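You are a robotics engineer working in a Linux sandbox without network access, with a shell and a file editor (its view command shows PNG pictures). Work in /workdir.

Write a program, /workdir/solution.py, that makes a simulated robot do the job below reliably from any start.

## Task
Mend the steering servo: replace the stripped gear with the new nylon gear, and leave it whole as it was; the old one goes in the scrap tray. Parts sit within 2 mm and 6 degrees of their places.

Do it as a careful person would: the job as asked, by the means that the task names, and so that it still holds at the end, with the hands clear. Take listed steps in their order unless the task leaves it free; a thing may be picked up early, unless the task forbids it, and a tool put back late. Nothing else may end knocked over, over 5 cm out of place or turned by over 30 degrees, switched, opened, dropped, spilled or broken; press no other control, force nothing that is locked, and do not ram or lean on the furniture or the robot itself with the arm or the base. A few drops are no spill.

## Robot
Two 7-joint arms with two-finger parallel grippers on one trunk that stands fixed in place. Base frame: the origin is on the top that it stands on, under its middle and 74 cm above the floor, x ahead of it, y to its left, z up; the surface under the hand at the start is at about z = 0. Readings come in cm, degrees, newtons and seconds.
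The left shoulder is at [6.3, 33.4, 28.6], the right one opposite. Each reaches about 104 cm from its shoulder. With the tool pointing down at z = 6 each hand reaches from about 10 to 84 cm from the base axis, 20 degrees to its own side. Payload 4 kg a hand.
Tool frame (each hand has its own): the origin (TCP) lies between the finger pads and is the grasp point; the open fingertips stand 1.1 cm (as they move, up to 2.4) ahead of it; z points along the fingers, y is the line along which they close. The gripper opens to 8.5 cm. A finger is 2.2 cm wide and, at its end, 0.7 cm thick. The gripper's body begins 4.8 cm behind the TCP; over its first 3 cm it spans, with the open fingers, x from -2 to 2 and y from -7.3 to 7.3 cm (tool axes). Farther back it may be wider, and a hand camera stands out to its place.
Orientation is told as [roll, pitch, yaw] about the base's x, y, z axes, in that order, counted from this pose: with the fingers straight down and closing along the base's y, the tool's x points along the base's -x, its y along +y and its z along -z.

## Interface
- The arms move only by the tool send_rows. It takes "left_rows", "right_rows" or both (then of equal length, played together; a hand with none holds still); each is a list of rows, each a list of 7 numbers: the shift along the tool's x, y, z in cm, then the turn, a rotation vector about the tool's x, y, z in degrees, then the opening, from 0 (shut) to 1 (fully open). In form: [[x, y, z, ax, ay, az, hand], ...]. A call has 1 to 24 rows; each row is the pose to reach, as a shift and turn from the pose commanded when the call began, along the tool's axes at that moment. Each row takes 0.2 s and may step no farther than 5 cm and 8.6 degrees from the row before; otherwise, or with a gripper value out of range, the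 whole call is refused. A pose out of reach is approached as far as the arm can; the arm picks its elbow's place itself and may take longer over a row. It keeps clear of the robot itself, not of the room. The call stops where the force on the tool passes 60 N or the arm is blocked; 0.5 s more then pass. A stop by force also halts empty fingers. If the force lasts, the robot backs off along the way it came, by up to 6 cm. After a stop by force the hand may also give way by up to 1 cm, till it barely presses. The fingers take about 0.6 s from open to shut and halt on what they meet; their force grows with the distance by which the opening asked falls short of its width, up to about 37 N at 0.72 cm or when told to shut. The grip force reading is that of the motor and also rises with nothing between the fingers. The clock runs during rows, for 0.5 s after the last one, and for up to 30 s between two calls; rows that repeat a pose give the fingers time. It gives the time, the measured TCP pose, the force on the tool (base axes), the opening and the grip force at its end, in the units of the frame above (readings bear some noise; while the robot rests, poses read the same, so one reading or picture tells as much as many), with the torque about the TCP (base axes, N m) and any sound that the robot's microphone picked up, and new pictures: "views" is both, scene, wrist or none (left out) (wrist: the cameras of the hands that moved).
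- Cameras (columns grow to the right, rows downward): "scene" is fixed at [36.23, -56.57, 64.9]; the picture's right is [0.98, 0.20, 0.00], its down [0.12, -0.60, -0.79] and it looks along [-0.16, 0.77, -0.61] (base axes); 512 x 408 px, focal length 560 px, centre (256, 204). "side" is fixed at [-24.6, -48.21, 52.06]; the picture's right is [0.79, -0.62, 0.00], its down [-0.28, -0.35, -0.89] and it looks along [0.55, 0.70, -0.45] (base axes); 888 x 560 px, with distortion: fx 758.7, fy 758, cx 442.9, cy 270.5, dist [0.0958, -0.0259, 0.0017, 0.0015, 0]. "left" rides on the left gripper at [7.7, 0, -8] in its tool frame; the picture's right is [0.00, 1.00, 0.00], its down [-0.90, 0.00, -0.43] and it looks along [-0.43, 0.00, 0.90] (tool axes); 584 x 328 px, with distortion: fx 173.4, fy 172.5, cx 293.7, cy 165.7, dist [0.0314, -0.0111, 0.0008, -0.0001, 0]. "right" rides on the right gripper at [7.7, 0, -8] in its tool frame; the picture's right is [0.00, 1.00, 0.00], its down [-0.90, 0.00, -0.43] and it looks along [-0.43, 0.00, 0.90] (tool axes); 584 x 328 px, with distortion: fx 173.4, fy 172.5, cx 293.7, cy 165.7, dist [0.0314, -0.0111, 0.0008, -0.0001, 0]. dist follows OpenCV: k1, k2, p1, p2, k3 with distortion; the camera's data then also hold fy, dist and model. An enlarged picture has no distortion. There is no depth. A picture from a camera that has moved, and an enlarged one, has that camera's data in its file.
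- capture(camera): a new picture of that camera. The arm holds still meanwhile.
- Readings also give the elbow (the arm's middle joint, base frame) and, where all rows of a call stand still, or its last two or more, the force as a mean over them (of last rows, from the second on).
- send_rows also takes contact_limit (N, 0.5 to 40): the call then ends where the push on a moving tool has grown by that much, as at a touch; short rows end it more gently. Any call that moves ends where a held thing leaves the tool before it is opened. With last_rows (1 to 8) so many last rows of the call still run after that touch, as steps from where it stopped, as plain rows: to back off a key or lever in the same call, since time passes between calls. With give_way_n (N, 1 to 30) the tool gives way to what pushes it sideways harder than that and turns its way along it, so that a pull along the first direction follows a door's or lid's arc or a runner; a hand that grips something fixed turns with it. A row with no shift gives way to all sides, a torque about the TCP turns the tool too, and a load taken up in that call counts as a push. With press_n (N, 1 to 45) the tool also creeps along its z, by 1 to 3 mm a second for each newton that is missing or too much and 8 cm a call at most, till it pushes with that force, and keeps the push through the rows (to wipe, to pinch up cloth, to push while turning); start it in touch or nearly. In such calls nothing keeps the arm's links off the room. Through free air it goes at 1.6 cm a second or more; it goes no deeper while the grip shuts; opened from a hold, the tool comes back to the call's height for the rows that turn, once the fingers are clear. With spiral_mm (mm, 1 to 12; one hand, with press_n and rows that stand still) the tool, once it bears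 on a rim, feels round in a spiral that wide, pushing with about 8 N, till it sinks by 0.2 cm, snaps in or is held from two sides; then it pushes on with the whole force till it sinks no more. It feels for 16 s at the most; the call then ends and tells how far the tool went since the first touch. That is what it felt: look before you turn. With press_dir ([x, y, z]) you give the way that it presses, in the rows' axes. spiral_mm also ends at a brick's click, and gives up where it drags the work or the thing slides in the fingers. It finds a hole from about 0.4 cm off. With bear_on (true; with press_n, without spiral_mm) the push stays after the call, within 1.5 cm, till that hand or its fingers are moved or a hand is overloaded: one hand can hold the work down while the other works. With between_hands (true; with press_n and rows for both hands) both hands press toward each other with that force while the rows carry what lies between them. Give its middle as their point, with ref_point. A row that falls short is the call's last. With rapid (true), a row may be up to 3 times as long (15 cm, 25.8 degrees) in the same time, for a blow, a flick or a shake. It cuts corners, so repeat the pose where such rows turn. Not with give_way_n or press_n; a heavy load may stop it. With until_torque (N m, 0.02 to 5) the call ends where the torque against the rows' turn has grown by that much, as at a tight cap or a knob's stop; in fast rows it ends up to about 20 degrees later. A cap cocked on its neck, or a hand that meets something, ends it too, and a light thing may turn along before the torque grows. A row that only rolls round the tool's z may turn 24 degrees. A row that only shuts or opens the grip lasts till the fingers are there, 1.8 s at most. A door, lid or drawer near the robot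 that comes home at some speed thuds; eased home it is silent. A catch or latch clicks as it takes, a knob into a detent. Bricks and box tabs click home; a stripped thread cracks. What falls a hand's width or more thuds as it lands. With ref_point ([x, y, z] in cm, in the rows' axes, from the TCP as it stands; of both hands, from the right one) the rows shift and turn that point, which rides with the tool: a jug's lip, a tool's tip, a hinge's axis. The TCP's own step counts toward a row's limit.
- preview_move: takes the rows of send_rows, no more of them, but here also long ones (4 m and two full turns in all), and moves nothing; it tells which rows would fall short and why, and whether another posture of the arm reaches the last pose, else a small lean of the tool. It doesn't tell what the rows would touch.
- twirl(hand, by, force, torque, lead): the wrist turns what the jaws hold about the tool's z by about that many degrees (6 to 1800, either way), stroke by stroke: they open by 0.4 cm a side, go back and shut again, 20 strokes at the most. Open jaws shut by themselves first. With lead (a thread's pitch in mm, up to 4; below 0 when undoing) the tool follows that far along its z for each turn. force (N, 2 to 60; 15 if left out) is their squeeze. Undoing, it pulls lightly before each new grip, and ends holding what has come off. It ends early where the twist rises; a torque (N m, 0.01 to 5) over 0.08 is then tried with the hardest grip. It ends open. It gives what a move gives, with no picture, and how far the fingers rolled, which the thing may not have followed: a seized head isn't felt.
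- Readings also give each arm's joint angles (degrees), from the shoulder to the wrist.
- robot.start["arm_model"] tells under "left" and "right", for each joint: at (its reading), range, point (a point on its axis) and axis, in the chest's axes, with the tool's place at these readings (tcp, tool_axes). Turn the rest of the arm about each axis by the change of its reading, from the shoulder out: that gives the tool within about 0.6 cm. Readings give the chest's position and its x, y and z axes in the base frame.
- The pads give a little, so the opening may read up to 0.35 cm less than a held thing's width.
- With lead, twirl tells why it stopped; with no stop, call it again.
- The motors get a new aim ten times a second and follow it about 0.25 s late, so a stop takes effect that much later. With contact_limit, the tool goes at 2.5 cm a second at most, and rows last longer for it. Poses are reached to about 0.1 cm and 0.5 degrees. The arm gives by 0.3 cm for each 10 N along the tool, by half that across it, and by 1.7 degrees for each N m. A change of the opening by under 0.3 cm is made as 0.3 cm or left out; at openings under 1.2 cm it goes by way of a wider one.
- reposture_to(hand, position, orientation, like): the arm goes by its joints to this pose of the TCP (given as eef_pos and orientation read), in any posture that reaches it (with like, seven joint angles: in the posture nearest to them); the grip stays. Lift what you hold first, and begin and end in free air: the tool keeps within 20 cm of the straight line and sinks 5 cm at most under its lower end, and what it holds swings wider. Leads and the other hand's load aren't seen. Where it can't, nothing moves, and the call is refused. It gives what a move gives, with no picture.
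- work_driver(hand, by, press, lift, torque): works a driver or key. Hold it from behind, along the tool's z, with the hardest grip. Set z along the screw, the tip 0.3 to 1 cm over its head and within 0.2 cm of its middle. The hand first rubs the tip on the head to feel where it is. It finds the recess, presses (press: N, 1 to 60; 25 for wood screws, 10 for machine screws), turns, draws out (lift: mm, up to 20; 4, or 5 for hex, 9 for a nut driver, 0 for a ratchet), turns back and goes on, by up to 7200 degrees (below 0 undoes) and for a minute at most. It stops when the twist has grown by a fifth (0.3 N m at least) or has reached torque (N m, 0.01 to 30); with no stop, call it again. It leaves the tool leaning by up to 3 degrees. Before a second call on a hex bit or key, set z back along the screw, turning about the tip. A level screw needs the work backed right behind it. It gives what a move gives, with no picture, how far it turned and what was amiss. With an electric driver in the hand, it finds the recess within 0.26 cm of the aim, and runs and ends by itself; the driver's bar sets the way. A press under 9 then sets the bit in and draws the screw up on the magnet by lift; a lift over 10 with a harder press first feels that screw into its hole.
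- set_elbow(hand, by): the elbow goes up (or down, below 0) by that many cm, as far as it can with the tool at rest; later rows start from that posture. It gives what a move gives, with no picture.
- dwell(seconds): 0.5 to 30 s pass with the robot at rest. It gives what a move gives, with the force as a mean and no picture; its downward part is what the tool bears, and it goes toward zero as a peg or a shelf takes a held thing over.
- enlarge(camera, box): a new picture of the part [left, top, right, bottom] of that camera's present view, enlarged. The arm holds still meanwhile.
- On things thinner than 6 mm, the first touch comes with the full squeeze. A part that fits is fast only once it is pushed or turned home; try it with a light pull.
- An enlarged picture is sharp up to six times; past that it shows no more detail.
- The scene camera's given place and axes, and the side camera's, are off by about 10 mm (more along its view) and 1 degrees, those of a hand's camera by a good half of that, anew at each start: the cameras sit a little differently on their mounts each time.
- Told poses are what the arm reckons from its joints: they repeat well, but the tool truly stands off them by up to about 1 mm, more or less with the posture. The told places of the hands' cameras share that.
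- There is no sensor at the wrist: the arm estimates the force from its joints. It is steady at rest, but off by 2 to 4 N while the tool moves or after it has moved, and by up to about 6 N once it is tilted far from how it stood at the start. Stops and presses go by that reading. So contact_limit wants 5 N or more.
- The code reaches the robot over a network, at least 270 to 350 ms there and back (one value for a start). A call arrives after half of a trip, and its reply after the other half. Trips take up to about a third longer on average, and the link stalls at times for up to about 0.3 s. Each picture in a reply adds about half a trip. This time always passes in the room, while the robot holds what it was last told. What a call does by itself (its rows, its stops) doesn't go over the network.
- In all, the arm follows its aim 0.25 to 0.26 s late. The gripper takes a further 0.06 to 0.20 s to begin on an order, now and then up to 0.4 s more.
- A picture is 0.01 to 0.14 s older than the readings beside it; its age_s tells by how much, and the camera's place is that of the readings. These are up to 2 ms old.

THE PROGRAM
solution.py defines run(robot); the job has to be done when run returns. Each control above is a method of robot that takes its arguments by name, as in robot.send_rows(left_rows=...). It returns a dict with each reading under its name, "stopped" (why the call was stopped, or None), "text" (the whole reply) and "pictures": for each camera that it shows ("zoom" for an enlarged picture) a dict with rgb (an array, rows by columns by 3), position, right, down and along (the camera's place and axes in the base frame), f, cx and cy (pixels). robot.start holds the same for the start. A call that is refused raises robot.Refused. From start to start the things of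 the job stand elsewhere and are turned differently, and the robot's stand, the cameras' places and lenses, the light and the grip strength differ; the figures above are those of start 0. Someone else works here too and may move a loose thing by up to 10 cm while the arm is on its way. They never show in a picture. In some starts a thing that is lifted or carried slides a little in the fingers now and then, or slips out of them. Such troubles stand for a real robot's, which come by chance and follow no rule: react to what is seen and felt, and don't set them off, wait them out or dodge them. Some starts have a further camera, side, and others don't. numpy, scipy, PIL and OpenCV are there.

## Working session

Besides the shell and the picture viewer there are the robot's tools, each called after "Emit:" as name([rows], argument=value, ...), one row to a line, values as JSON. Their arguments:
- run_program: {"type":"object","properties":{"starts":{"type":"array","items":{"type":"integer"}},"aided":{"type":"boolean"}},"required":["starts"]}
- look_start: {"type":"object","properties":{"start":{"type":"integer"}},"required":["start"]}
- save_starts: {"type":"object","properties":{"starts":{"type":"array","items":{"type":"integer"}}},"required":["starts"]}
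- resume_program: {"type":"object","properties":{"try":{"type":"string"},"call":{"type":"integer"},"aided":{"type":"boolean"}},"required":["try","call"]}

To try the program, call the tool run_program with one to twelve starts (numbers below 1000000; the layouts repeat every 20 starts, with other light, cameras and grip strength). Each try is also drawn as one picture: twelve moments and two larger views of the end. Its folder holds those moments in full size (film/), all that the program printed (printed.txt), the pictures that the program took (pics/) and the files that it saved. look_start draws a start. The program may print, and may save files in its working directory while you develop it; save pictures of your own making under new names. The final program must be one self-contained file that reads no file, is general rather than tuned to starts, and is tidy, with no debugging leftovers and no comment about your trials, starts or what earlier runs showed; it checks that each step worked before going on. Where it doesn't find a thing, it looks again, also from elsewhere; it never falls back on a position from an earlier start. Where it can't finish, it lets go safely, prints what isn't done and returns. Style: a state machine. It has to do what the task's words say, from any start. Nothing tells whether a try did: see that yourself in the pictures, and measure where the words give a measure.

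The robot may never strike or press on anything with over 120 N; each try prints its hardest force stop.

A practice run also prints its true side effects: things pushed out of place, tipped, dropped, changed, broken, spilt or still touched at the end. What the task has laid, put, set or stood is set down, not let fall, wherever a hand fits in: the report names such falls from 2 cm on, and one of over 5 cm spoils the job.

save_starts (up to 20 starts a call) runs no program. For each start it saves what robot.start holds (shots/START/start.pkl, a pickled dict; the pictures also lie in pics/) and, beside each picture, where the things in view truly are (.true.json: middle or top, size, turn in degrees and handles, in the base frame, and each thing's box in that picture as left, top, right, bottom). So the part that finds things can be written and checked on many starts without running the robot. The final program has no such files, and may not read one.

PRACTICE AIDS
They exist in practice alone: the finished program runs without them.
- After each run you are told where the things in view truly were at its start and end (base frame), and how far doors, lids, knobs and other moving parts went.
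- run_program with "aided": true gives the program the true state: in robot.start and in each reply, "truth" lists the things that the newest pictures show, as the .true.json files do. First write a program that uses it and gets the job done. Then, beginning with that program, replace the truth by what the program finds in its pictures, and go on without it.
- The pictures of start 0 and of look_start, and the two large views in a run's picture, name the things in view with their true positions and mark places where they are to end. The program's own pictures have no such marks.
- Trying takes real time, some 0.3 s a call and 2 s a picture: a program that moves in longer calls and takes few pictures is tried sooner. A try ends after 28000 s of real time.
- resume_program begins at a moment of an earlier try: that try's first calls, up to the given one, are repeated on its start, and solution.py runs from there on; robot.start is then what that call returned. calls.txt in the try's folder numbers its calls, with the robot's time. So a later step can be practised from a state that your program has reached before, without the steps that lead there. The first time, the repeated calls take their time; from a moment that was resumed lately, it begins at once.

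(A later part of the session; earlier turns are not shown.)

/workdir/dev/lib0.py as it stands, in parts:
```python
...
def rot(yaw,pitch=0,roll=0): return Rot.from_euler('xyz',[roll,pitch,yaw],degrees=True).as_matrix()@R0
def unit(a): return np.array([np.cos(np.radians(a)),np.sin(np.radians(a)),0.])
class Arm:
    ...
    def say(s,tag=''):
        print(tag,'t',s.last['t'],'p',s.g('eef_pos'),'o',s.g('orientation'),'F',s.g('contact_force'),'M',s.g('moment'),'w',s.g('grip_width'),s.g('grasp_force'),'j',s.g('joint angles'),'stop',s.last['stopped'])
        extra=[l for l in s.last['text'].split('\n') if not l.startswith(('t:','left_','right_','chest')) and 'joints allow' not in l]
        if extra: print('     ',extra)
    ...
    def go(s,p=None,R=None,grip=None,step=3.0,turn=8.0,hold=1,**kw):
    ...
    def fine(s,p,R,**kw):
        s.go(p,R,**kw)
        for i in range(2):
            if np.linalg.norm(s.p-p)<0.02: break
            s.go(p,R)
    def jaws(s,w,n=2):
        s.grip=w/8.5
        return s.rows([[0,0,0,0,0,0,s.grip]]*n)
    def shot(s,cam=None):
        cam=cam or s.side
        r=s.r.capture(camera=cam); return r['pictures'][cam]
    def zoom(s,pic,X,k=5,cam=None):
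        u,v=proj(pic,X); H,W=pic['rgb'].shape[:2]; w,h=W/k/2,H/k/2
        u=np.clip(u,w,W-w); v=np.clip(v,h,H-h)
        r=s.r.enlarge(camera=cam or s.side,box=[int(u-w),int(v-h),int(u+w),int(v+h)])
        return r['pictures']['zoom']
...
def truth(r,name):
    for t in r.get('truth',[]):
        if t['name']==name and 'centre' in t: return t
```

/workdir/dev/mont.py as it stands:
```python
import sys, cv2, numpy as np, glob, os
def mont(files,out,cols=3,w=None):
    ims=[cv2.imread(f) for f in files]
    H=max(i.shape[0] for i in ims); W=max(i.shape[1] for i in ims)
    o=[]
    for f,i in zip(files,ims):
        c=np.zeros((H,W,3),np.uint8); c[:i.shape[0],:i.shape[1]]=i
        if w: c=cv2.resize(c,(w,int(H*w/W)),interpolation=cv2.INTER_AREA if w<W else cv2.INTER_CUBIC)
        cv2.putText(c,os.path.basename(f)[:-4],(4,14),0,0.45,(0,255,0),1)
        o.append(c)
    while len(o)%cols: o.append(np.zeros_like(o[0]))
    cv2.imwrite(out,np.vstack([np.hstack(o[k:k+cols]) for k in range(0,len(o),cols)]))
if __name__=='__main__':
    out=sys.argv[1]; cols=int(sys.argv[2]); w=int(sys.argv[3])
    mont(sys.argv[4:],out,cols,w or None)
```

```bash
cd /workdir; cut -c1-260 runs/004_start0/printed.txt | head -24;  python3 dev/mont.py dev/a.png 3 0 $(ls runs/004_start0/pics/*.png | grep -v 000_ | grep -v scene| head -15)
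```

```text
grip t 10.1 p [26.94, 8.09, 10.59] o [0.1, -0.1, -99.8] F [-1.9, 0.5, 1.2] M [-0.23, -0.39, -0.09] w 2.56 34.5 j [72.1, 22.5, 28.8, 126.3, -18.8, 35.1, -109.9] stop None
up t 11.9 p [26.99, 8.09, 14.63] o [0.1, -0.1, -99.8] F [0.0, 0.1, -0.4] M [0.05, -0.11, -0.17] w 2.56 34.4 j [75.5, 17.1, 32.0, 123.2, -13.3, 42.8, -114.9] stop None
 t 18.7 p [21.1, 15.91, 4.63] o [-0.3, 0.4, -99.8] F [-1.4, 0.6, 0.4] M [0.0, -0.26, 0.03] w 2.56 34.5 j [32.4, 27.3, -20.7, 144.8, 44.3, 13.6, -174.8] stop None
down t 20.7 p [21.13, 15.91, 4.16] o [-0.3, 0.4, -99.8] F [-0.6, 0.6, -0.6] M [-0.14, -0.19, -0.01] w 2.56 34.3 j [34.2, 28.1, -18.5, 145.0, 45.5, 12.2, -175.8] stop None
      ['left hand out of reach, approached as far as the arm can: row 6 (row 6: joint 4, 7 at its end (1 is at the shoulder); short by 0.3 cm and 1.0 degrees)']
    {'name': 'steering servo', 'centre': [27.2, 9.8, 4.2], 'size': [11.6, 7.2, 6.2], 'yaw': -100.0, 'tilt': 0, 'foot_top_z': [1.1, 7.3]}
    {'name': 'nylon gear', 'centre': [23.6, -11.6, 1.9], 'size': [2.3, 2.3, 1.6], 'yaw': -4.0, 'tilt': 0, 'foot_top_z': [1.1, 2.7]}
    {'name': 'output gear', 'centre': [27.0, 8.1, 7.1], 'size': [2.3, 2.3, 3.3], 'yaw': -100.0, 'tilt': 0, 'foot_top_z': [5.5, 8.8]}
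    {'name': 'gear cover', 'centre': [27.3, 10.0, 6.5], 'size': [8.0, 3.5, 2.5], 'yaw': -100.0, 'tilt': 0, 'foot_top_z': [5.2, 7.7]}
    {'name': 'blue servo horn', 'centre': [21.2, 15.8, 1.8], 'size': [2.6, 2.6, 1.3], 'yaw': -99.0, 'tilt': 0, 'foot_top_z': [1.1, 2.4]}
grip cover t 31.8 p [27.22, 10.04, 7.99] o [-0.5, 0.2, -99.7] F [-3.3, 0.6, 0.5] M [-0.14, -0.17, -0.06] w 3.48 31.5 j [23.0, 28.2, -31.4, 127.9, 28.1, 31.2, -156.3] stop None
pull t 34.0 p [27.22, 10.04, 7.99] o [-0.5, 0.2, -99.7] F [-2.9, -0.9, -2.8] M [-0.12, -0.17, -0.06] w 3.48 32.1 j [23.0, 28.2, -31.4, 127.9, 28.0, 31.1, -156.3] stop None
pull t 35.2 p [27.28, 10.09, 8.33] o [-0.5, 0.2, -99.6] F [-3.1, 0.8, -0.6] M [-0.08, -0.37, 0.0] w 3.48 31.0 j [22.6, 27.8, -31.8, 127.7, 27.5, 31.6, -155.8] stop None
      ['heard: pop']
pull t 36.5 p [27.29, 10.04, 8.59] o [-0.4, 0.2, -99.6] F [-1.8, 0.4, -1.8] M [-0.16, -0.4, 0.01] w 3.48 32.0 j [22.3, 27.4, -32.1, 127.6, 27.2, 32.1, -155.4] stop None
pull t 37.6 p [27.31, 10.06, 8.75] o [-0.4, 0.2, -99.6] F [-0.6, 0.0, -1.3] M [0.02, -0.15, -0.23] w 3.48 32.1 j [22.1, 27.1, -32.4, 127.5, 26.8, 32.4, -155.1] stop None
up t 39.9 p [27.29, 10.06, 13.79] o [-0.4, 0.2, -99.6] F [-1.2, 0.4, -1.5] M [-0.19, -0.21, -0.09] w 3.48 31.7 j [16.6, 20.5, -38.0, 123.6, 18.6, 41.9, -147.3] stop None
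 t 45.3 p [27.02, 22.44, 4.61] o [-0.4, 0.2, -99.6] F [0.0, -0.6, -0.4] M [0.17, -0.28, 0.12] w 3.48 32.2 j [13.6, 27.0, -16.6, 143.7, 35.3, 13.1, -143.6] stop None
down t 48.1 p [27.03, 22.44, 3.89] o [-0.4, 0.2, -99.6] F [-0.3, -1.2, 0.6] M [-0.05, -0.08, -0.01] w 3.48 31.6 j [16.1, 28.3, -13.5, 144.1, 36.7, 10.8, -144.7] stop stopped in row 10 (left hand): the force on the tool changed by as much as was asked; the comm
      ["stopped in row 10 (left hand): the force on the tool changed by as much as was asked; the commanded pose now lies on the row's line, as far along as the tool got"]
    {'name': 'steering servo', 'centre': [27.2, 9.8, 4.2], 'size': [11.6, 7.2, 6.2], 'yaw': -100.0, 'tilt': 0, 'foot_top_z': [1.1, 7.3]}
    {'name': 'brass gear', 'centre': [27.5, 11.5, 6.0], 'size': [2.3, 2.3, 1.0], 'yaw': -100.0, 'tilt': 0, 'foot_top_z': [5.5, 6.5]}
    {'name': 'nylon gear', 'centre': [23.6, -11.6, 1.9], 'size': [2.3, 2.3, 1.6], 'yaw': -4.0, 'tilt': 0, 'foot_top_z': [1.1, 2.7]}
    {'name': 'output gear', 'centre': [26.9, 8.1, 7.1], 'size': [2.3, 2.3, 3.3], 'yaw': -100.0, 'tilt': 0, 'foot_top_z': [5.5, 8.8]}
```

View /workdir/dev/a.png

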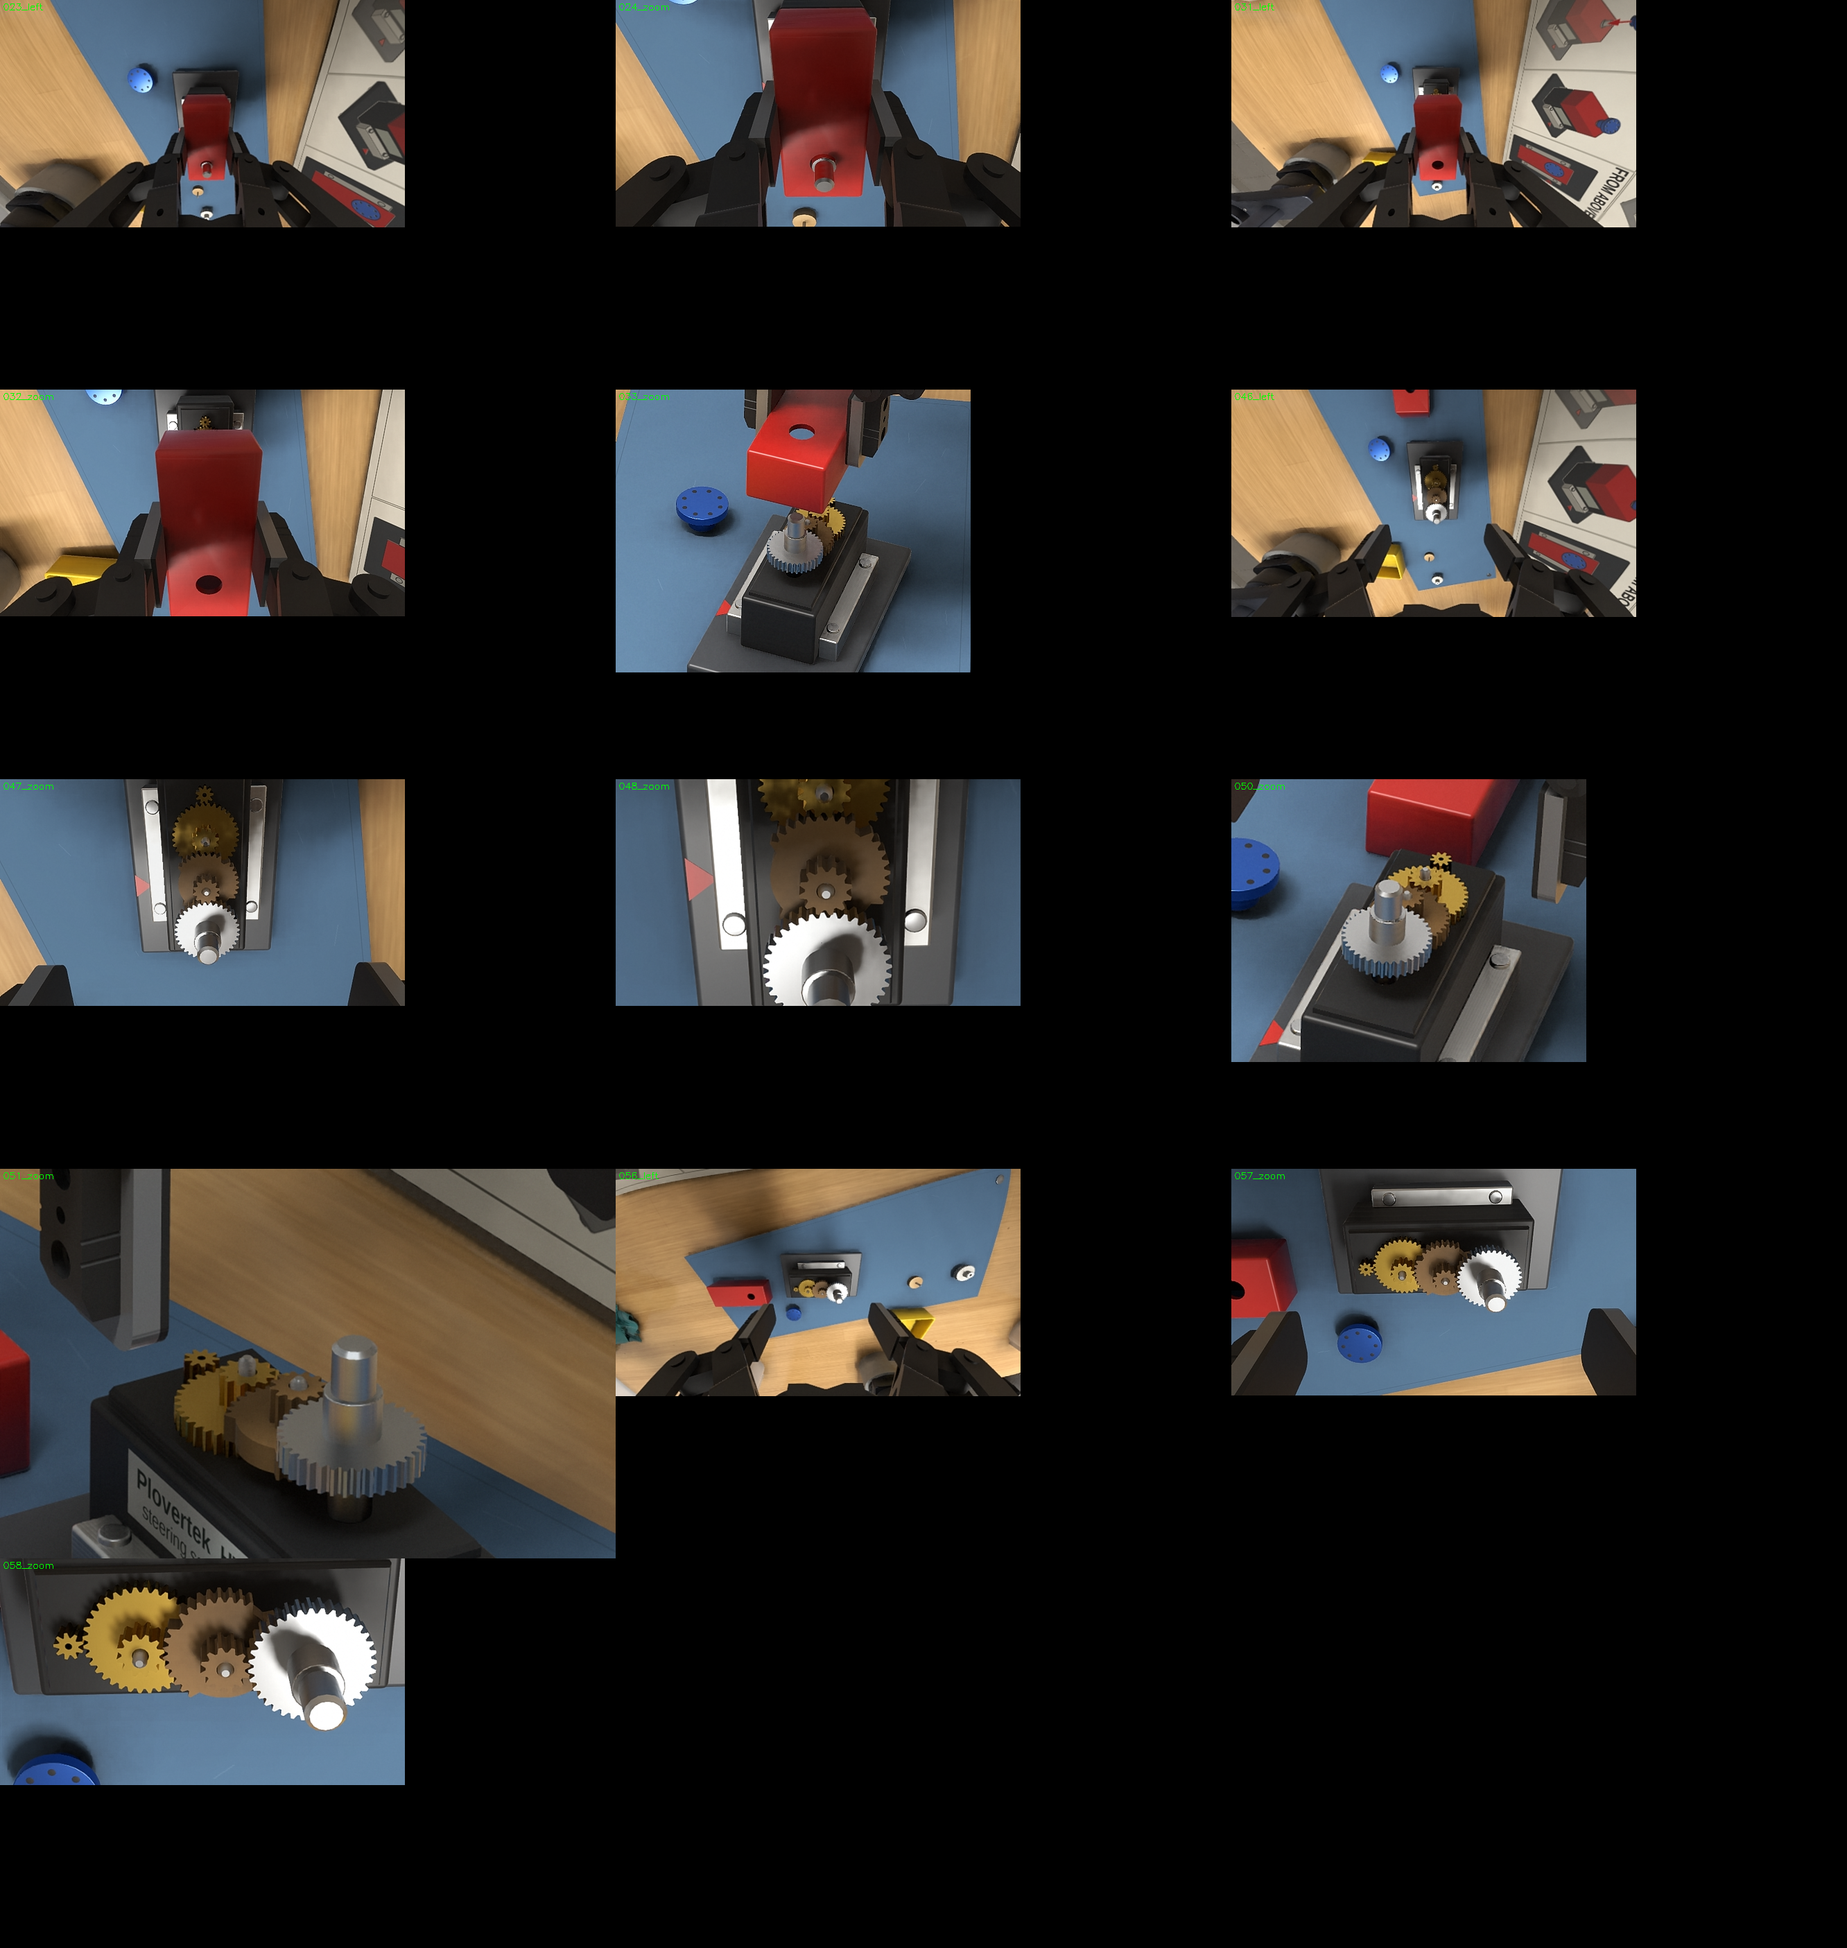

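```bash
cd /workdir; cat >> dev/lib0.py <<'EOF'
def tr(robot):
    for t in robot.capture(camera='scene').get('truth'):
        if t['name'] not in ('leaflet','teal club t-shirt','repair board','scrap tray'): print('   ',t)
def camof(a):
    return dict(position=a.p+a.R@[7.74,0,-8.04],right=a.R@[0,1,0],down=a.R@[-.9015,0,-.4328],along=a.R@[-.4328,0,.9015],f=173.4,cx=293.7,cy=165.7,rgb=np.zeros((328,584,3)))
def zm(a,X,k): return a.zoom(camof(a),X,k)
EOF
cat > dev/t3.py <<'EOF'
def run(robot):
    b=Arm(robot,'left'); st=robot.start
    a=Arm(robot,'right')
    horn=truth(st,'blue servo horn'); yaw=horn['yaw']; H=np.array(horn['centre']); cov=np.array(truth(st,'gear cover')['centre'])
    G=np.array(truth(st,'nylon gear')['centre'])
    b.go([28,45,45]); b.say('park'); b.shot()
    R=rot(yaw); sc=st['pictures']['scene']
    a.go([30,5,32],rot(-60)); a.say(); a.shot()
    a.go([30,5,32],R); a.say(); a.shot()
    top=H+[0,0,.65]
    for dy,z,off in ((0,22,0),(0,13,0),(70,13,0),(140,13,0),(70,13,3),(-70,13,-2),(-70,17,0)):
        a.go(np.array([*H[:2],z])+off*unit(yaw+dy),rot(yaw+dy)); a.say('cal'); zm(a,top,6); zm(a,cov,2.5 if z<20 else 4)
    a.go([*H[:2],14],R,grip=4/8.5)
    a.fine(np.array([*H[:2],10.6]),R)
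    a.jaws(1.5,3); a.say('grip'); zm(a,top,6)
    a.go(a.p+[0,0,4],step=1); a.say('up'); zm(a,top+[0,0,2.5],3.5)
    P=H*[1,1,0]+unit(yaw-90)*7+unit(yaw)*-3
    a.go(P+[0,0,14.6]); a.go(P+[0,0,4.6]); a.say()
    a.go(P+[0,0,3.0],step=0.1,contact_limit=5); a.say('down')
    a.jaws(4); a.go(P+[0,0,14]); tr(robot)
    for dy in (0,70,140,-70):
        a.go(np.array([*cov[:2],12]),rot(yaw+dy),grip=1); zm(a,H,6); zm(a,cov,2.5)
    a.go([*cov[:2],14],R,grip=5.5/8.5)
    a.fine(np.array([*cov[:2],8.0]),R)
    a.jaws(2.5,3); a.say('grip cover')
    a.go(a.p+[0,0,5],step=0.5); a.say('up'); zm(a,cov+[0,0,4],1.8)
    P=cov*[1,1,0]-unit(yaw)*12.5
    a.go(P+[0,0,14]); a.go(P+[0,0,4.6]); a.say()
    a.go(P+[0,0,3.2],step=0.1,contact_limit=5); a.say('down')
    a.jaws(5.5); a.go(P+[0,0,14]); 
    for dy in (0,70,140,-70):
        a.go(np.array([*cov[:2],12]),rot(yaw+dy),grip=1); zm(a,H-[0,0,1],6); zm(a,cov,3)
    a.go([*G[:2],14],R)
    for dy in (0,70,140):
        a.go(np.array([*G[:2],7]),rot(yaw+dy),grip=1); zm(a,G,6); a.shot()
    a.go([*G[:2],14],R); tr(robot)
EOF
cat dev/lib0.py dev/t3.py > solution.py
```

```text
(no output)
```

Emit:
run_program(starts=[2], aided=true)

```text
start 2: the program ran to its end; ended at 140 s after 96 calls; force stops 0; side effects: none; picture: runs/005_start2/film.png
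truly, at the start (base frame, cm): steering servo middle [39.9, 14.8, 4.2], turned -132.0 degrees; nylon gear middle [30.4, 4.8, 1.9], turned 139.0 degrees; gear cover middle [40.0, 14.9, 6.5], turned -132.0 degrees; blue servo horn middle [38.7, 13.5, 8.5], turned -132.0 degrees; scrap tray top [23.0, -3.4, 1.5], turned -162.0 degrees; leaflet middle [49.5, -11.4, 13.3], turned -137.0 degrees; teal club t-shirt middle [69.5, 43.9, 4.3], its own corners (two of the hem, then the upper outer ends) [[77.9, 53.2, 0.9], [69.2, 41.3, 0.2], [69.0, 58.2, 0.3], [79.7, 45.3, 0.1]], the middle of its top edge [58.3, 36.7, 1.1], 13% lying open; scrap tray middle [23.0, -3.4, 2.4], turned -162.0 degrees; repair board middle [36.0, 10.3, 1.4], turned -129.0 degrees
truly, at the end (base frame, cm): steering servo middle [39.9, 14.8, 4.2], turned -132.0 degrees; nylon gear middle [30.4, 4.8, 1.9], turned 139.0 degrees; output gear middle [38.7, 13.5, 7.1], turned -130.0 degrees; gear cover middle [40.0, 14.9, 6.5], turned -132.0 degrees; blue servo horn middle [35.6, 20.5, 1.8], turned -132.0 degrees; scrap tray top [23.0, -3.4, 1.5], turned -162.0 degrees; repair board middle [36.0, 10.3, 1.4], turned -129.0 degrees; scrap tray middle [23.0, -3.4, 2.4], turned -162.0 degrees; leaflet middle [49.5, -11.4, 13.3], turned -137.0 degrees
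3.5, 7.1], 'size': [2.3, 2.3, 3.3], 'yaw': -130.0, 'tilt': 0, 'foot_top_z': [5.5, 8.8]}
    {'name': 'gear cover', 'centre': [40.0, 14.9, 6.5], 'size': [8.0, 3.5, 2.5], 'yaw': -132.0, 'tilt': 0, 'foot_top_z': [5.2, 7.7]}
    {'name': 'blue servo horn', 'centre': [35.6, 20.5, 1.8], 'size': [2.6, 2.6, 1.3], 'yaw': -132.0, 'tilt': 0, 'foot_top_z': [1.1, 2.4]}
grip cover t 79.5 p [40.08, 14.9, 11.97] o [0.2, 0.3, 92.1] F [-0.2, 1.0, 1.6] M [-0.15, -0.23, 0.29] w 2.53 0.2 j [27.9, 84.6, -106.1, 68.1, 90.7, 107.2, 175.5] stop None
up t 81.2 p [40.11, 14.8, 13.44] o [0.2, 0.2, 91.7] F [0.5, -1.6, 0.0] M [-0.05, -0.09, 0.27] w 2.53 0.1 j [27.9, 83.2, -106.4, 67.3, 89.7, 107.9, 175.3] stop None
      ['right hand out of reach, approached as far as the arm can: row 4 (row 4: joint 7 at its end (1 is at the shoulder); short by 0.6 cm and 0.0 degrees)']
 t 83.8 p [40.11, 14.93, 13.31] o [0.2, 0.2, 91.7] F [-0.4, -1.8, 0.6] M [0.01, -0.23, 0.36] w 2.53 0.0 j [28.6, 84.6, -109.0, 67.1, 92.1, 109.8, 175.4] stop None
      ['right hand out of reach, approached as far as the arm can: row 1 (row 1: joint 7 at its end (1 is at the shoulder); short by 2.5 cm and 0.0 degrees)']
down t 102.6 p [42.72, 16.07, 10.1] o [0.1, -0.1, 86.8] F [-0.4, -0.6, 2.4] M [-0.05, -0.15, 0.05] w 2.53 0.4 j [28.0, 83.9, -100.8, 62.7, 89.4, 102.4, 175.5] stop stopped in row 5 (right hand): the force on the tool changed by as much as was asked; the commanded pose now lies on the row's line, as far along as the tool got
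      ['right hand out of reach, approached as far as the arm can: row 5 (row 5: joint 7 at its end (1 is at the shoulder); short by 0.3 cm and 1.0 degrees)', "stopped in row 5 (right hand): the force on the tool changed by as much as was asked; the commanded pose now lies on the row's line, as far along as the tool got"]
    {'name': 'steering servo', 'centre': [39.9, 14.8, 4.2], 'size': [11.6, 7.2, 6.2], 'yaw': -132.0, 'tilt': 0, 'foot_top_z': [1.1, 7.3]}
    {'name': 'nylon gear', 'centre': [30.4, 4.8, 1.9], 'size': [2.3, 2.3, 1.6], 'yaw': 139.0, 'tilt': 0, 'foot_top_z': [1.1, 2.7]}
    {'name': 'output gear', 'centre': [38.7, 13.5, 7.1], 'size': [2.3, 2.3, 3.3], 'yaw': -130.0, 'tilt': 0, 'foot_top_z': [5.5, 8.8]}
    {'name': 'gear cover', 'centre': [40.0, 14.9, 6.5], 'size': [8.0, 3.5, 2.5], 'yaw': -132.0, 'tilt': 0, 'foot_top_z': [5.2, 7.7]}
    {'name': 'blue servo horn', 'centre': [35.6, 20.5, 1.8], 'size': [2.6, 2.6, 1.3], 'yaw': -132.0, 'tilt': 0, 'foot_top_z': [1.1, 2.4]}
```

```bash
cd /workdir; cut -c1-200 runs/005_start2/printed.txt | head -16; ls runs/005_start2/pics/*.png | xargs -n1 basename | tr '\n' ' ';  python3 dev/mont.py dev/a.png 4 440 $(ls runs/005_start2/pics/*.png | grep -v 000_ | grep -v scene| head -19)
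```

```text
park t 2.9 p [27.97, 45.01, 44.97] o [0.0, 0.0, 0.1] F [1.9, 0.3, 0.7] M [-0.14, 0.25, -0.1] w 8.51 0.1 j [12.8, -11.0, 31.6, 88.5, 5.9, 100.8, -160.5] stop None
 t 6.0 p [29.98, 5.02, 31.96] o [-0.1, -0.2, -60.0] F [-0.5, -1.3, 0.5] M [0.05, -0.34, 0.25] w 8.51 0.1 j [59.4, 19.5, 2.6, 80.3, -0.7, 80.4, 63.1] stop None
 t 9.5 p [30.07, 5.0, 32.03] o [-0.4, 0.1, -131.9] F [0.2, -0.4, 0.3] M [-0.07, -0.2, 0.18] w 8.51 0.1 j [68.6, 19.4, 16.4, 80.8, -5.8, 80.5, -4.0] stop None
cal t 12.3 p [38.67, 13.46, 22.01] o [0.0, 0.2, -131.9] F [-0.3, -0.4, 2.0] M [-0.02, -0.34, 0.17] w 8.51 0.1 j [63.3, 39.2, 16.7, 67.1, -10.8, 75.1, 0.8] stop None
cal t 15.1 p [38.74, 13.44, 13.01] o [0.1, -0.1, -132.4] F [0.9, -0.6, 1.0] M [0.12, -0.08, 0.01] w 8.51 0.1 j [62.7, 44.2, 15.1, 74.9, -11.7, 62.5, 1.3] stop None
cal t 18.9 p [38.77, 13.49, 13.06] o [0.1, -0.1, -61.7] F [-0.2, -0.3, 0.8] M [0.09, -0.27, 0.15] w 8.51 0.0 j [53.3, 44.0, -2.7, 74.4, 2.3, 61.6, 62.0] stop None
cal t 22.7 p [38.69, 13.5, 12.9] o [-0.2, 0.1, 7.9] F [-0.4, -1.0, 0.2] M [0.09, -0.17, 0.2] w 8.51 0.0 j [44.5, 46.0, -19.8, 73.6, 15.9, 63.3, 122.0] stop None
cal t 26.5 p [40.03, 10.84, 13.03] o [0.0, 0.2, -62.0] F [0.2, 0.0, 0.8] M [-0.06, 0.05, 0.08] w 8.51 0.1 j [50.8, 42.3, -2.1, 77.7, 1.4, 59.9, 65.0] stop None
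cal t 32.2 p [40.61, 12.74, 12.99] o [-0.1, 0.2, 157.9] F [-0.7, -0.6, -0.1] M [-0.02, -0.36, 0.17] w 8.51 0.1 j [69.9, 47.1, 33.3, 74.3, -26.0, 65.8, -56.7] stop None
cal t 34.6 p [38.7, 13.52, 17.04] o [0.1, 0.0, 158.0] F [0.2, -0.4, 0.9] M [0.0, 0.01, 0.12] w 8.51 0.2 j [72.1, 44.1, 33.9, 72.0, -24.2, 71.0, -59.9] stop None
grip t 44.0 p [38.75, 13.45, 10.55] o [0.2, 0.3, -132.0] F [0.2, -0.1, 1.6] M [0.07, 0.07, 0.1] w 2.55 34.0 j [63.3, 45.8, 15.7, 76.9, -12.9, 58.7, 2.6] stop None
up t 46.5 p [38.75, 13.44, 14.59] o [0.2, -0.2, -132.0] F [0.7, -0.5, 0.0] M [-0.09, -0.04, 0.06] w 2.55 33.9 j [63.2, 43.4, 15.9, 73.4, -11.8, 65.0, 1.7] stop None
 t 50.5 p [35.56, 20.49, 4.66] o [0.2, -0.1, -132.0] F [-0.5, 0.2, 1.3] M [-0.01, -0.17, 0.22] w 2.55 34.0 j [68.1, 55.7, 15.0, 67.5, -14.3, 58.6, -3.9] stop None
down t 54.1 p [35.51, 20.49, 3.68] o [0.2, -0.1, -131.9] F [-0.6, -1.6, 3.5] M [0.07, -0.16, 0.48] w 2.55 34.1 j [68.0, 56.5, 14.7, 67.8, -14.3, 57.6, -3.9] stop stopped in row 14 (right hand): the fo
      ["stopped in row 14 (right hand): the force on the tool changed by as much as was asked; the commanded pose now lies on the row's line, as far along as the tool got"]
    {'name': 'steering servo', 'centre': [39.9, 14.8, 4.2], 'size': [11.6, 7.2, 6.2], 'yaw': -132.0, 'tilt': 0, 'foot_top_z': [1.1, 7.3]}
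000_left.png 000_right.png 000_scene.png 000_side.png 002_left.png 005_right.png 007_right.png 010_zoom.png 011_zoom.png 013_zoom.png 014_zoom.png 017_zoom.png 018_zoom.png 020_zoom.png 021_zoom.png 024_zoom.png 025_zoom.png 028_zoom.png 029_zoom.png 031_zoom.png 032_zoom.png 040_zoom.png 042_zoom.png 050_scene.png 052_zoom.png 053_zoom.png 056_zoom.png 057_zoom.png 059_zoom.png 060_zoom.png 063_zoom.png 064_zoom.png 072_zoom.png 090_zoom.png 091_zoom.png 094_zoom.png 095_zoom.png 097_zoom.png 098_zoom.png 101_zoom.png 102_zoom.png 105_zoom.png 106_right.png 109_zoom.png 110_right.png 112_zoom.png 113_right.png 116_scene.png 
```

View /workdir/dev/a.png

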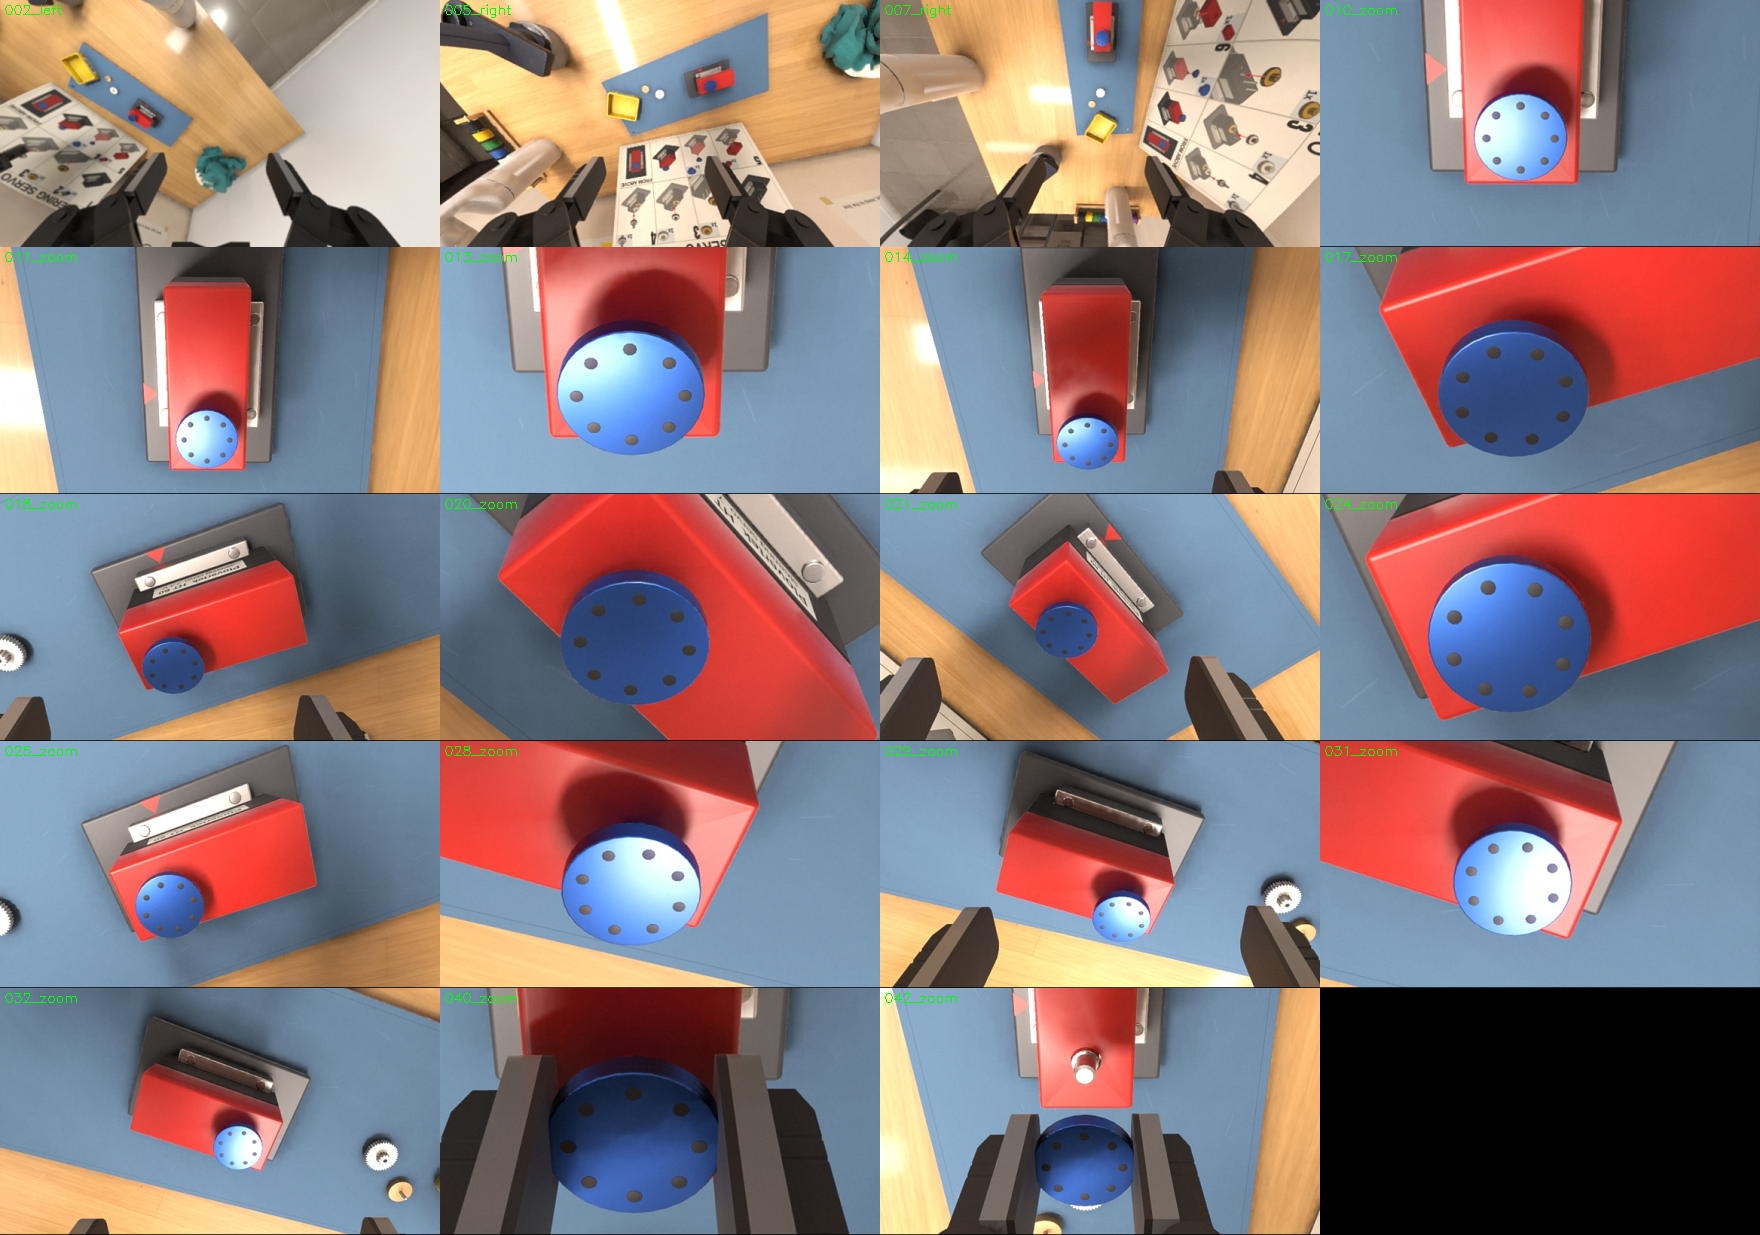

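```bash
cd /workdir; cat > dev/off.py <<'EOF'
import numpy as np, cv2, json, glob, os
from scipy.spatial.transform import Rotation as Rot
from scipy.optimize import least_squares
def load(f):
    f=f[:-4] if f.endswith('.png') else f
    d=json.load(open(f+'.json')); d={k:(np.array(v,float) if isinstance(v,list) else v) for k,v in d.items()}
    d['rgb']=cv2.imread(f+'.png')[...,::-1].copy(); d['name']=f; return d
def axes(p):
    M=np.stack([p['right'],p['down'],p['along']],1); u,_,vt=np.linalg.svd(M); return u@vt
def pr(p,X,d=np.zeros(6)):
    M=axes(p); c=p['position']+M@d[:3]; M=M@Rot.from_rotvec(d[3:]).as_matrix()
    q=(np.asarray(X,float)-c)@M
    return np.stack([p['cx']+p['f']*q[...,0]/q[...,2],p['cy']+p.get('fy',p['f'])*q[...,1]/q[...,2]],-1)
def back(p,uv,z,d=np.zeros(6)):
    M=axes(p); c=p['position']+M@d[:3]; M=M@Rot.from_rotvec(d[3:]).as_matrix()
    uv=np.asarray(uv,float)
    r=np.stack([(uv[...,0]-p['cx'])/p['f'],(uv[...,1]-p['cy'])/p.get('fy',p['f']),np.ones(uv.shape[:-1])],-1)@M.T
    return c+r*((z-c[2])/r[...,2])[...,None]
def dots(p):
    im=p['rgb'].astype(np.float32); b=cv2.GaussianBlur(im[...,2],(0,0),1)
    bg=cv2.morphologyEx(b,cv2.MORPH_CLOSE,cv2.getStructuringElement(cv2.MORPH_ELLIPSE,(31,31)))
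    m=((b<0.72*bg)&(bg>50)).astype(np.uint8)
    n,l,st,c=cv2.connectedComponentsWithStats(m)
    o=[]
    for i in range(1,n):
        w,h,a=st[i,2:]
        if 40<a<500 and 0.55<w/h<1.8 and a>0.68*w*h: o.append([*c[i],a])
    return np.array(o)
EOF
cat > dev/c1.py <<'EOF'
from off import *
ps=[load(f'../runs/005_start2/pics/{k:03d}_zoom') for k in (10,13,17,20,24,28,31)]
H=np.array([38.7,13.5,9.15]); obs=[]
for p in ps:
    d=dots(p); X=back(p,d[:,:2],9.15); k=np.linalg.norm(X-H,axis=1)<1.9; d=d[k]; X=X[k]
    c=X.mean(0); a=np.degrees(np.arctan2(*(X-c)[:,1::-1].T)); i=np.round((a+132)/45).astype(int)%8
    print(len(d),c.round(2),np.linalg.norm(X-c,axis=1).mean().round(3),sorted(i), 2*np.sqrt(d[:,2].mean()/np.pi)*np.linalg.norm(c-p['position'])/p['f'], p['f'],p['cx'],p['cy'])
    obs.append((p,d[:,:2],i))
def res(x,off):
    o=[]
    for p,uv,i in obs:
        a=x[9]+i*np.pi/4; X=x[6:9]+x[10]*np.stack([np.cos(a),np.sin(a),0*a],1)
        o.append((pr(p,X,x[:6])-uv-off).ravel())
    return np.concatenate(o+[[(x[8]-9.15)*100]])
for off in (0,0.5):
    s=least_squares(res,[0]*6+[*H,np.radians(-132),1.0],args=(off,))
    print(s.x[:3].round(3),np.degrees(s.x[3:6]).round(2),s.x[6:9].round(3),np.degrees(s.x[9]),s.x[10],'rms',np.sqrt((s.fun**2).mean()))
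    print(s.fun[:-1].reshape(-1,8,2).mean(1).round(2))
    print('sd',np.sqrt(np.diag(np.linalg.inv(s.jac.T@s.jac))).round(4))
EOF
cd dev; python3 c1.py
```

```text
8 [37.96 13.59  9.15] 0.976 [np.int64(0), np.int64(1), np.int64(2), np.int64(3), np.int64(4), np.int64(5), np.int64(6), np.int64(7)] 0.21740107703352834 1035.9 296.2 263.5
8 [37.89 13.42  9.15] 1.0 [np.int64(0), np.int64(1), np.int64(2), np.int64(3), np.int64(4), np.int64(5), np.int64(6), np.int64(7)] 0.2213441879096761 1028.6 299.0 34.1
8 [38.47 12.76  9.15] 0.996 [np.int64(0), np.int64(1), np.int64(2), np.int64(3), np.int64(4), np.int64(5), np.int64(6), np.int64(7)] 0.22594254812271125 1046.1 299.1 34.8
8 [39.28 13.03  9.15] 0.999 [np.int64(0), np.int64(1), np.int64(2), np.int64(3), np.int64(4), np.int64(5), np.int64(6), np.int64(7)] 0.22732209404770884 1030.4 293.0 27.9
8 [38.38 12.87  9.15] 0.997 [np.int64(0), np.int64(1), np.int64(2), np.int64(3), np.int64(4), np.int64(5), np.int64(6), np.int64(7)] 0.23377160538955621 1026.8 287.1 236.1
8 [38.27 14.18  9.15] 0.999 [np.int64(0), np.int64(1), np.int64(2), np.int64(3), np.int64(4), np.int64(5), np.int64(6), np.int64(7)] 0.218289202265133 1032.2 293.0 -91.1
8 [38.47 14.16  9.15] 0.987 [np.int64(0), np.int64(1), np.int64(2), np.int64(3), np.int64(4), np.int64(5), np.int64(6), np.int64(7)] 0.2051198872528306 1046.9 293.0 161.8
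[ 0.434 -0.383  0.393] [-0.01  0.36  0.53] [38.666 13.473  9.15 ] -132.68472417260696 0.9536611875962674 rms 0.5106488419834646
[[-0.15 -0.27]
 [ 0.77 -1.18]
 [-0.88  0.25]
 [ 0.28  0.1 ]
 [-0.11  0.22]
 [-0.16  0.44]
 [ 0.27  0.42]]
sd [0.017  0.0159 0.0203 0.001  0.0011 0.0014 0.0029 0.0027 0.01   0.0026
 0.0024]
[ 0.434 -0.384  0.392] [0.02 0.34 0.53] [38.666 13.473  9.15 ] -132.68331588794078 0.9537026950686425 rms 0.5114864471783244
[[-0.16 -0.28]
 [ 0.77 -1.19]
 [-0.87  0.26]
 [ 0.28  0.09]
 [-0.11  0.22]
 [-0.17  0.45]
 [ 0.27  0.42]]
sd [0.017  0.0159 0.0203 0.001  0.0011 0.0014 0.0029 0.0027 0.01   0.0026
 0.0024]
```

```bash
cd /workdir; python3 dev/mont.py dev/a.png 3 0 runs/005_start2/pics/{105,109,112,052,056,059}_zoom.png
```

```text
(no output)
```

View /workdir/dev/a.png

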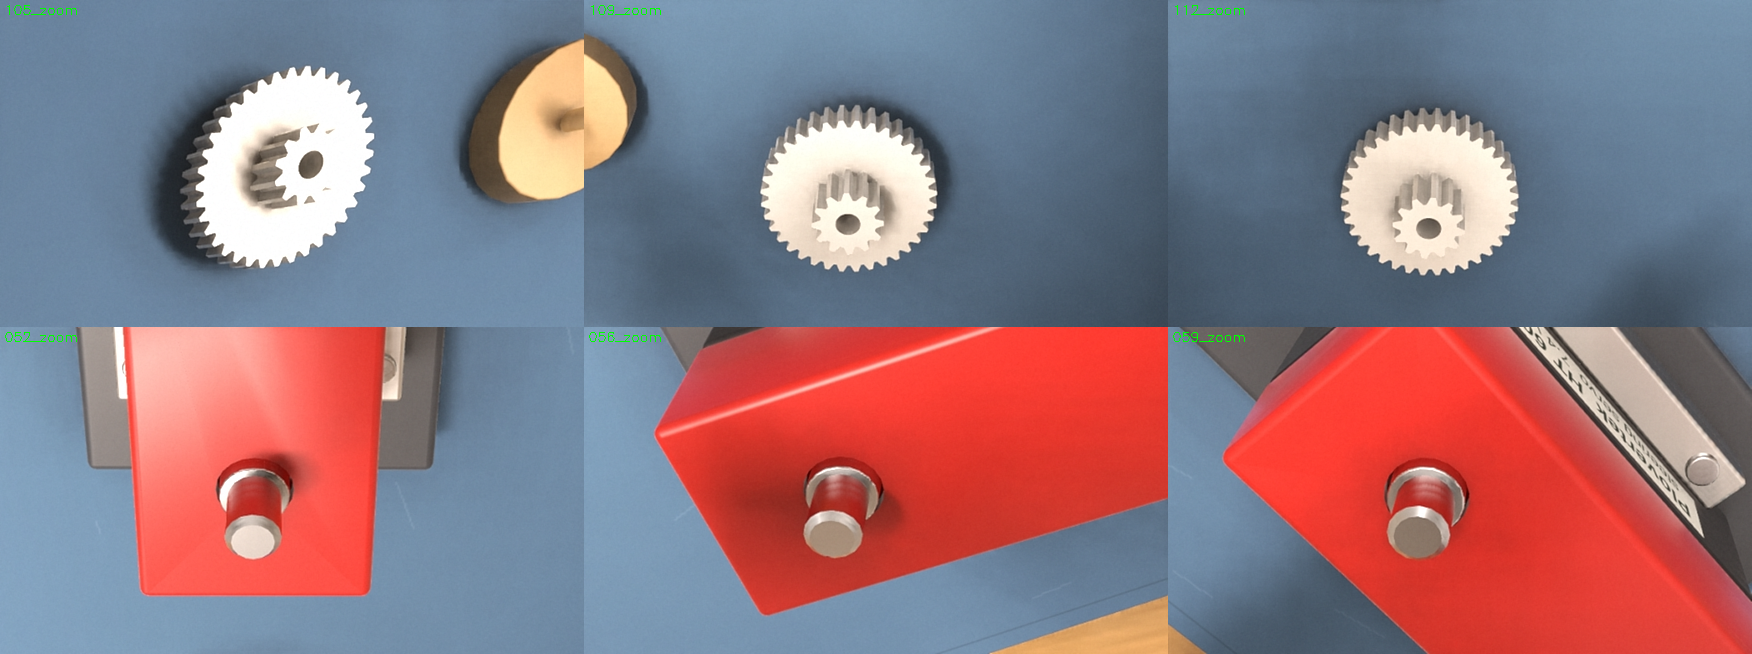

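```bash
cd /workdir/dev; cat > c2.py <<'EOF'
from off import *
D=np.r_[0.434,-0.384,0.392,np.radians([0.02,0.34,0.53])]
def tri(obs,D=D):
    ps=[(load(f),np.array(uv,float)) for f,uv in obs]
    s=least_squares(lambda X: np.concatenate([pr(p,X,D)-uv-0.5 for p,uv in ps]),back(ps[0][0],ps[0][1],3,D))
    return s.x.round(3),np.abs(s.fun).max().round(1)
r='../runs/005_start2/pics/'
if __name__=='__main__':
    print('gear hole',tri([(r+'105_zoom',(311,164.5)),(r+'109_zoom',(848-584,224)),(r+'112_zoom',(1429-1168,228.5))]))
    print('shaft top',tri([(r+'052_zoom',(253,542-327)),(r+'056_zoom',(833-584,539-327)),(r+'059_zoom',(1418-1168,536-327))]))
    for z in (1.5,1.6): print('peg base',back(load(r+'105_zoom'),(567,124),z,D))
EOF
python3 c2.py
```

```text
gear hole (array([30.356,  4.792,  2.706]), np.float64(1.6))
shaft top (array([38.643, 13.453,  8.707]), np.float64(1.8))
peg base [26.05437781  3.97341604  1.5       ]
peg base [26.13033212  3.98969413  1.6       ]
```

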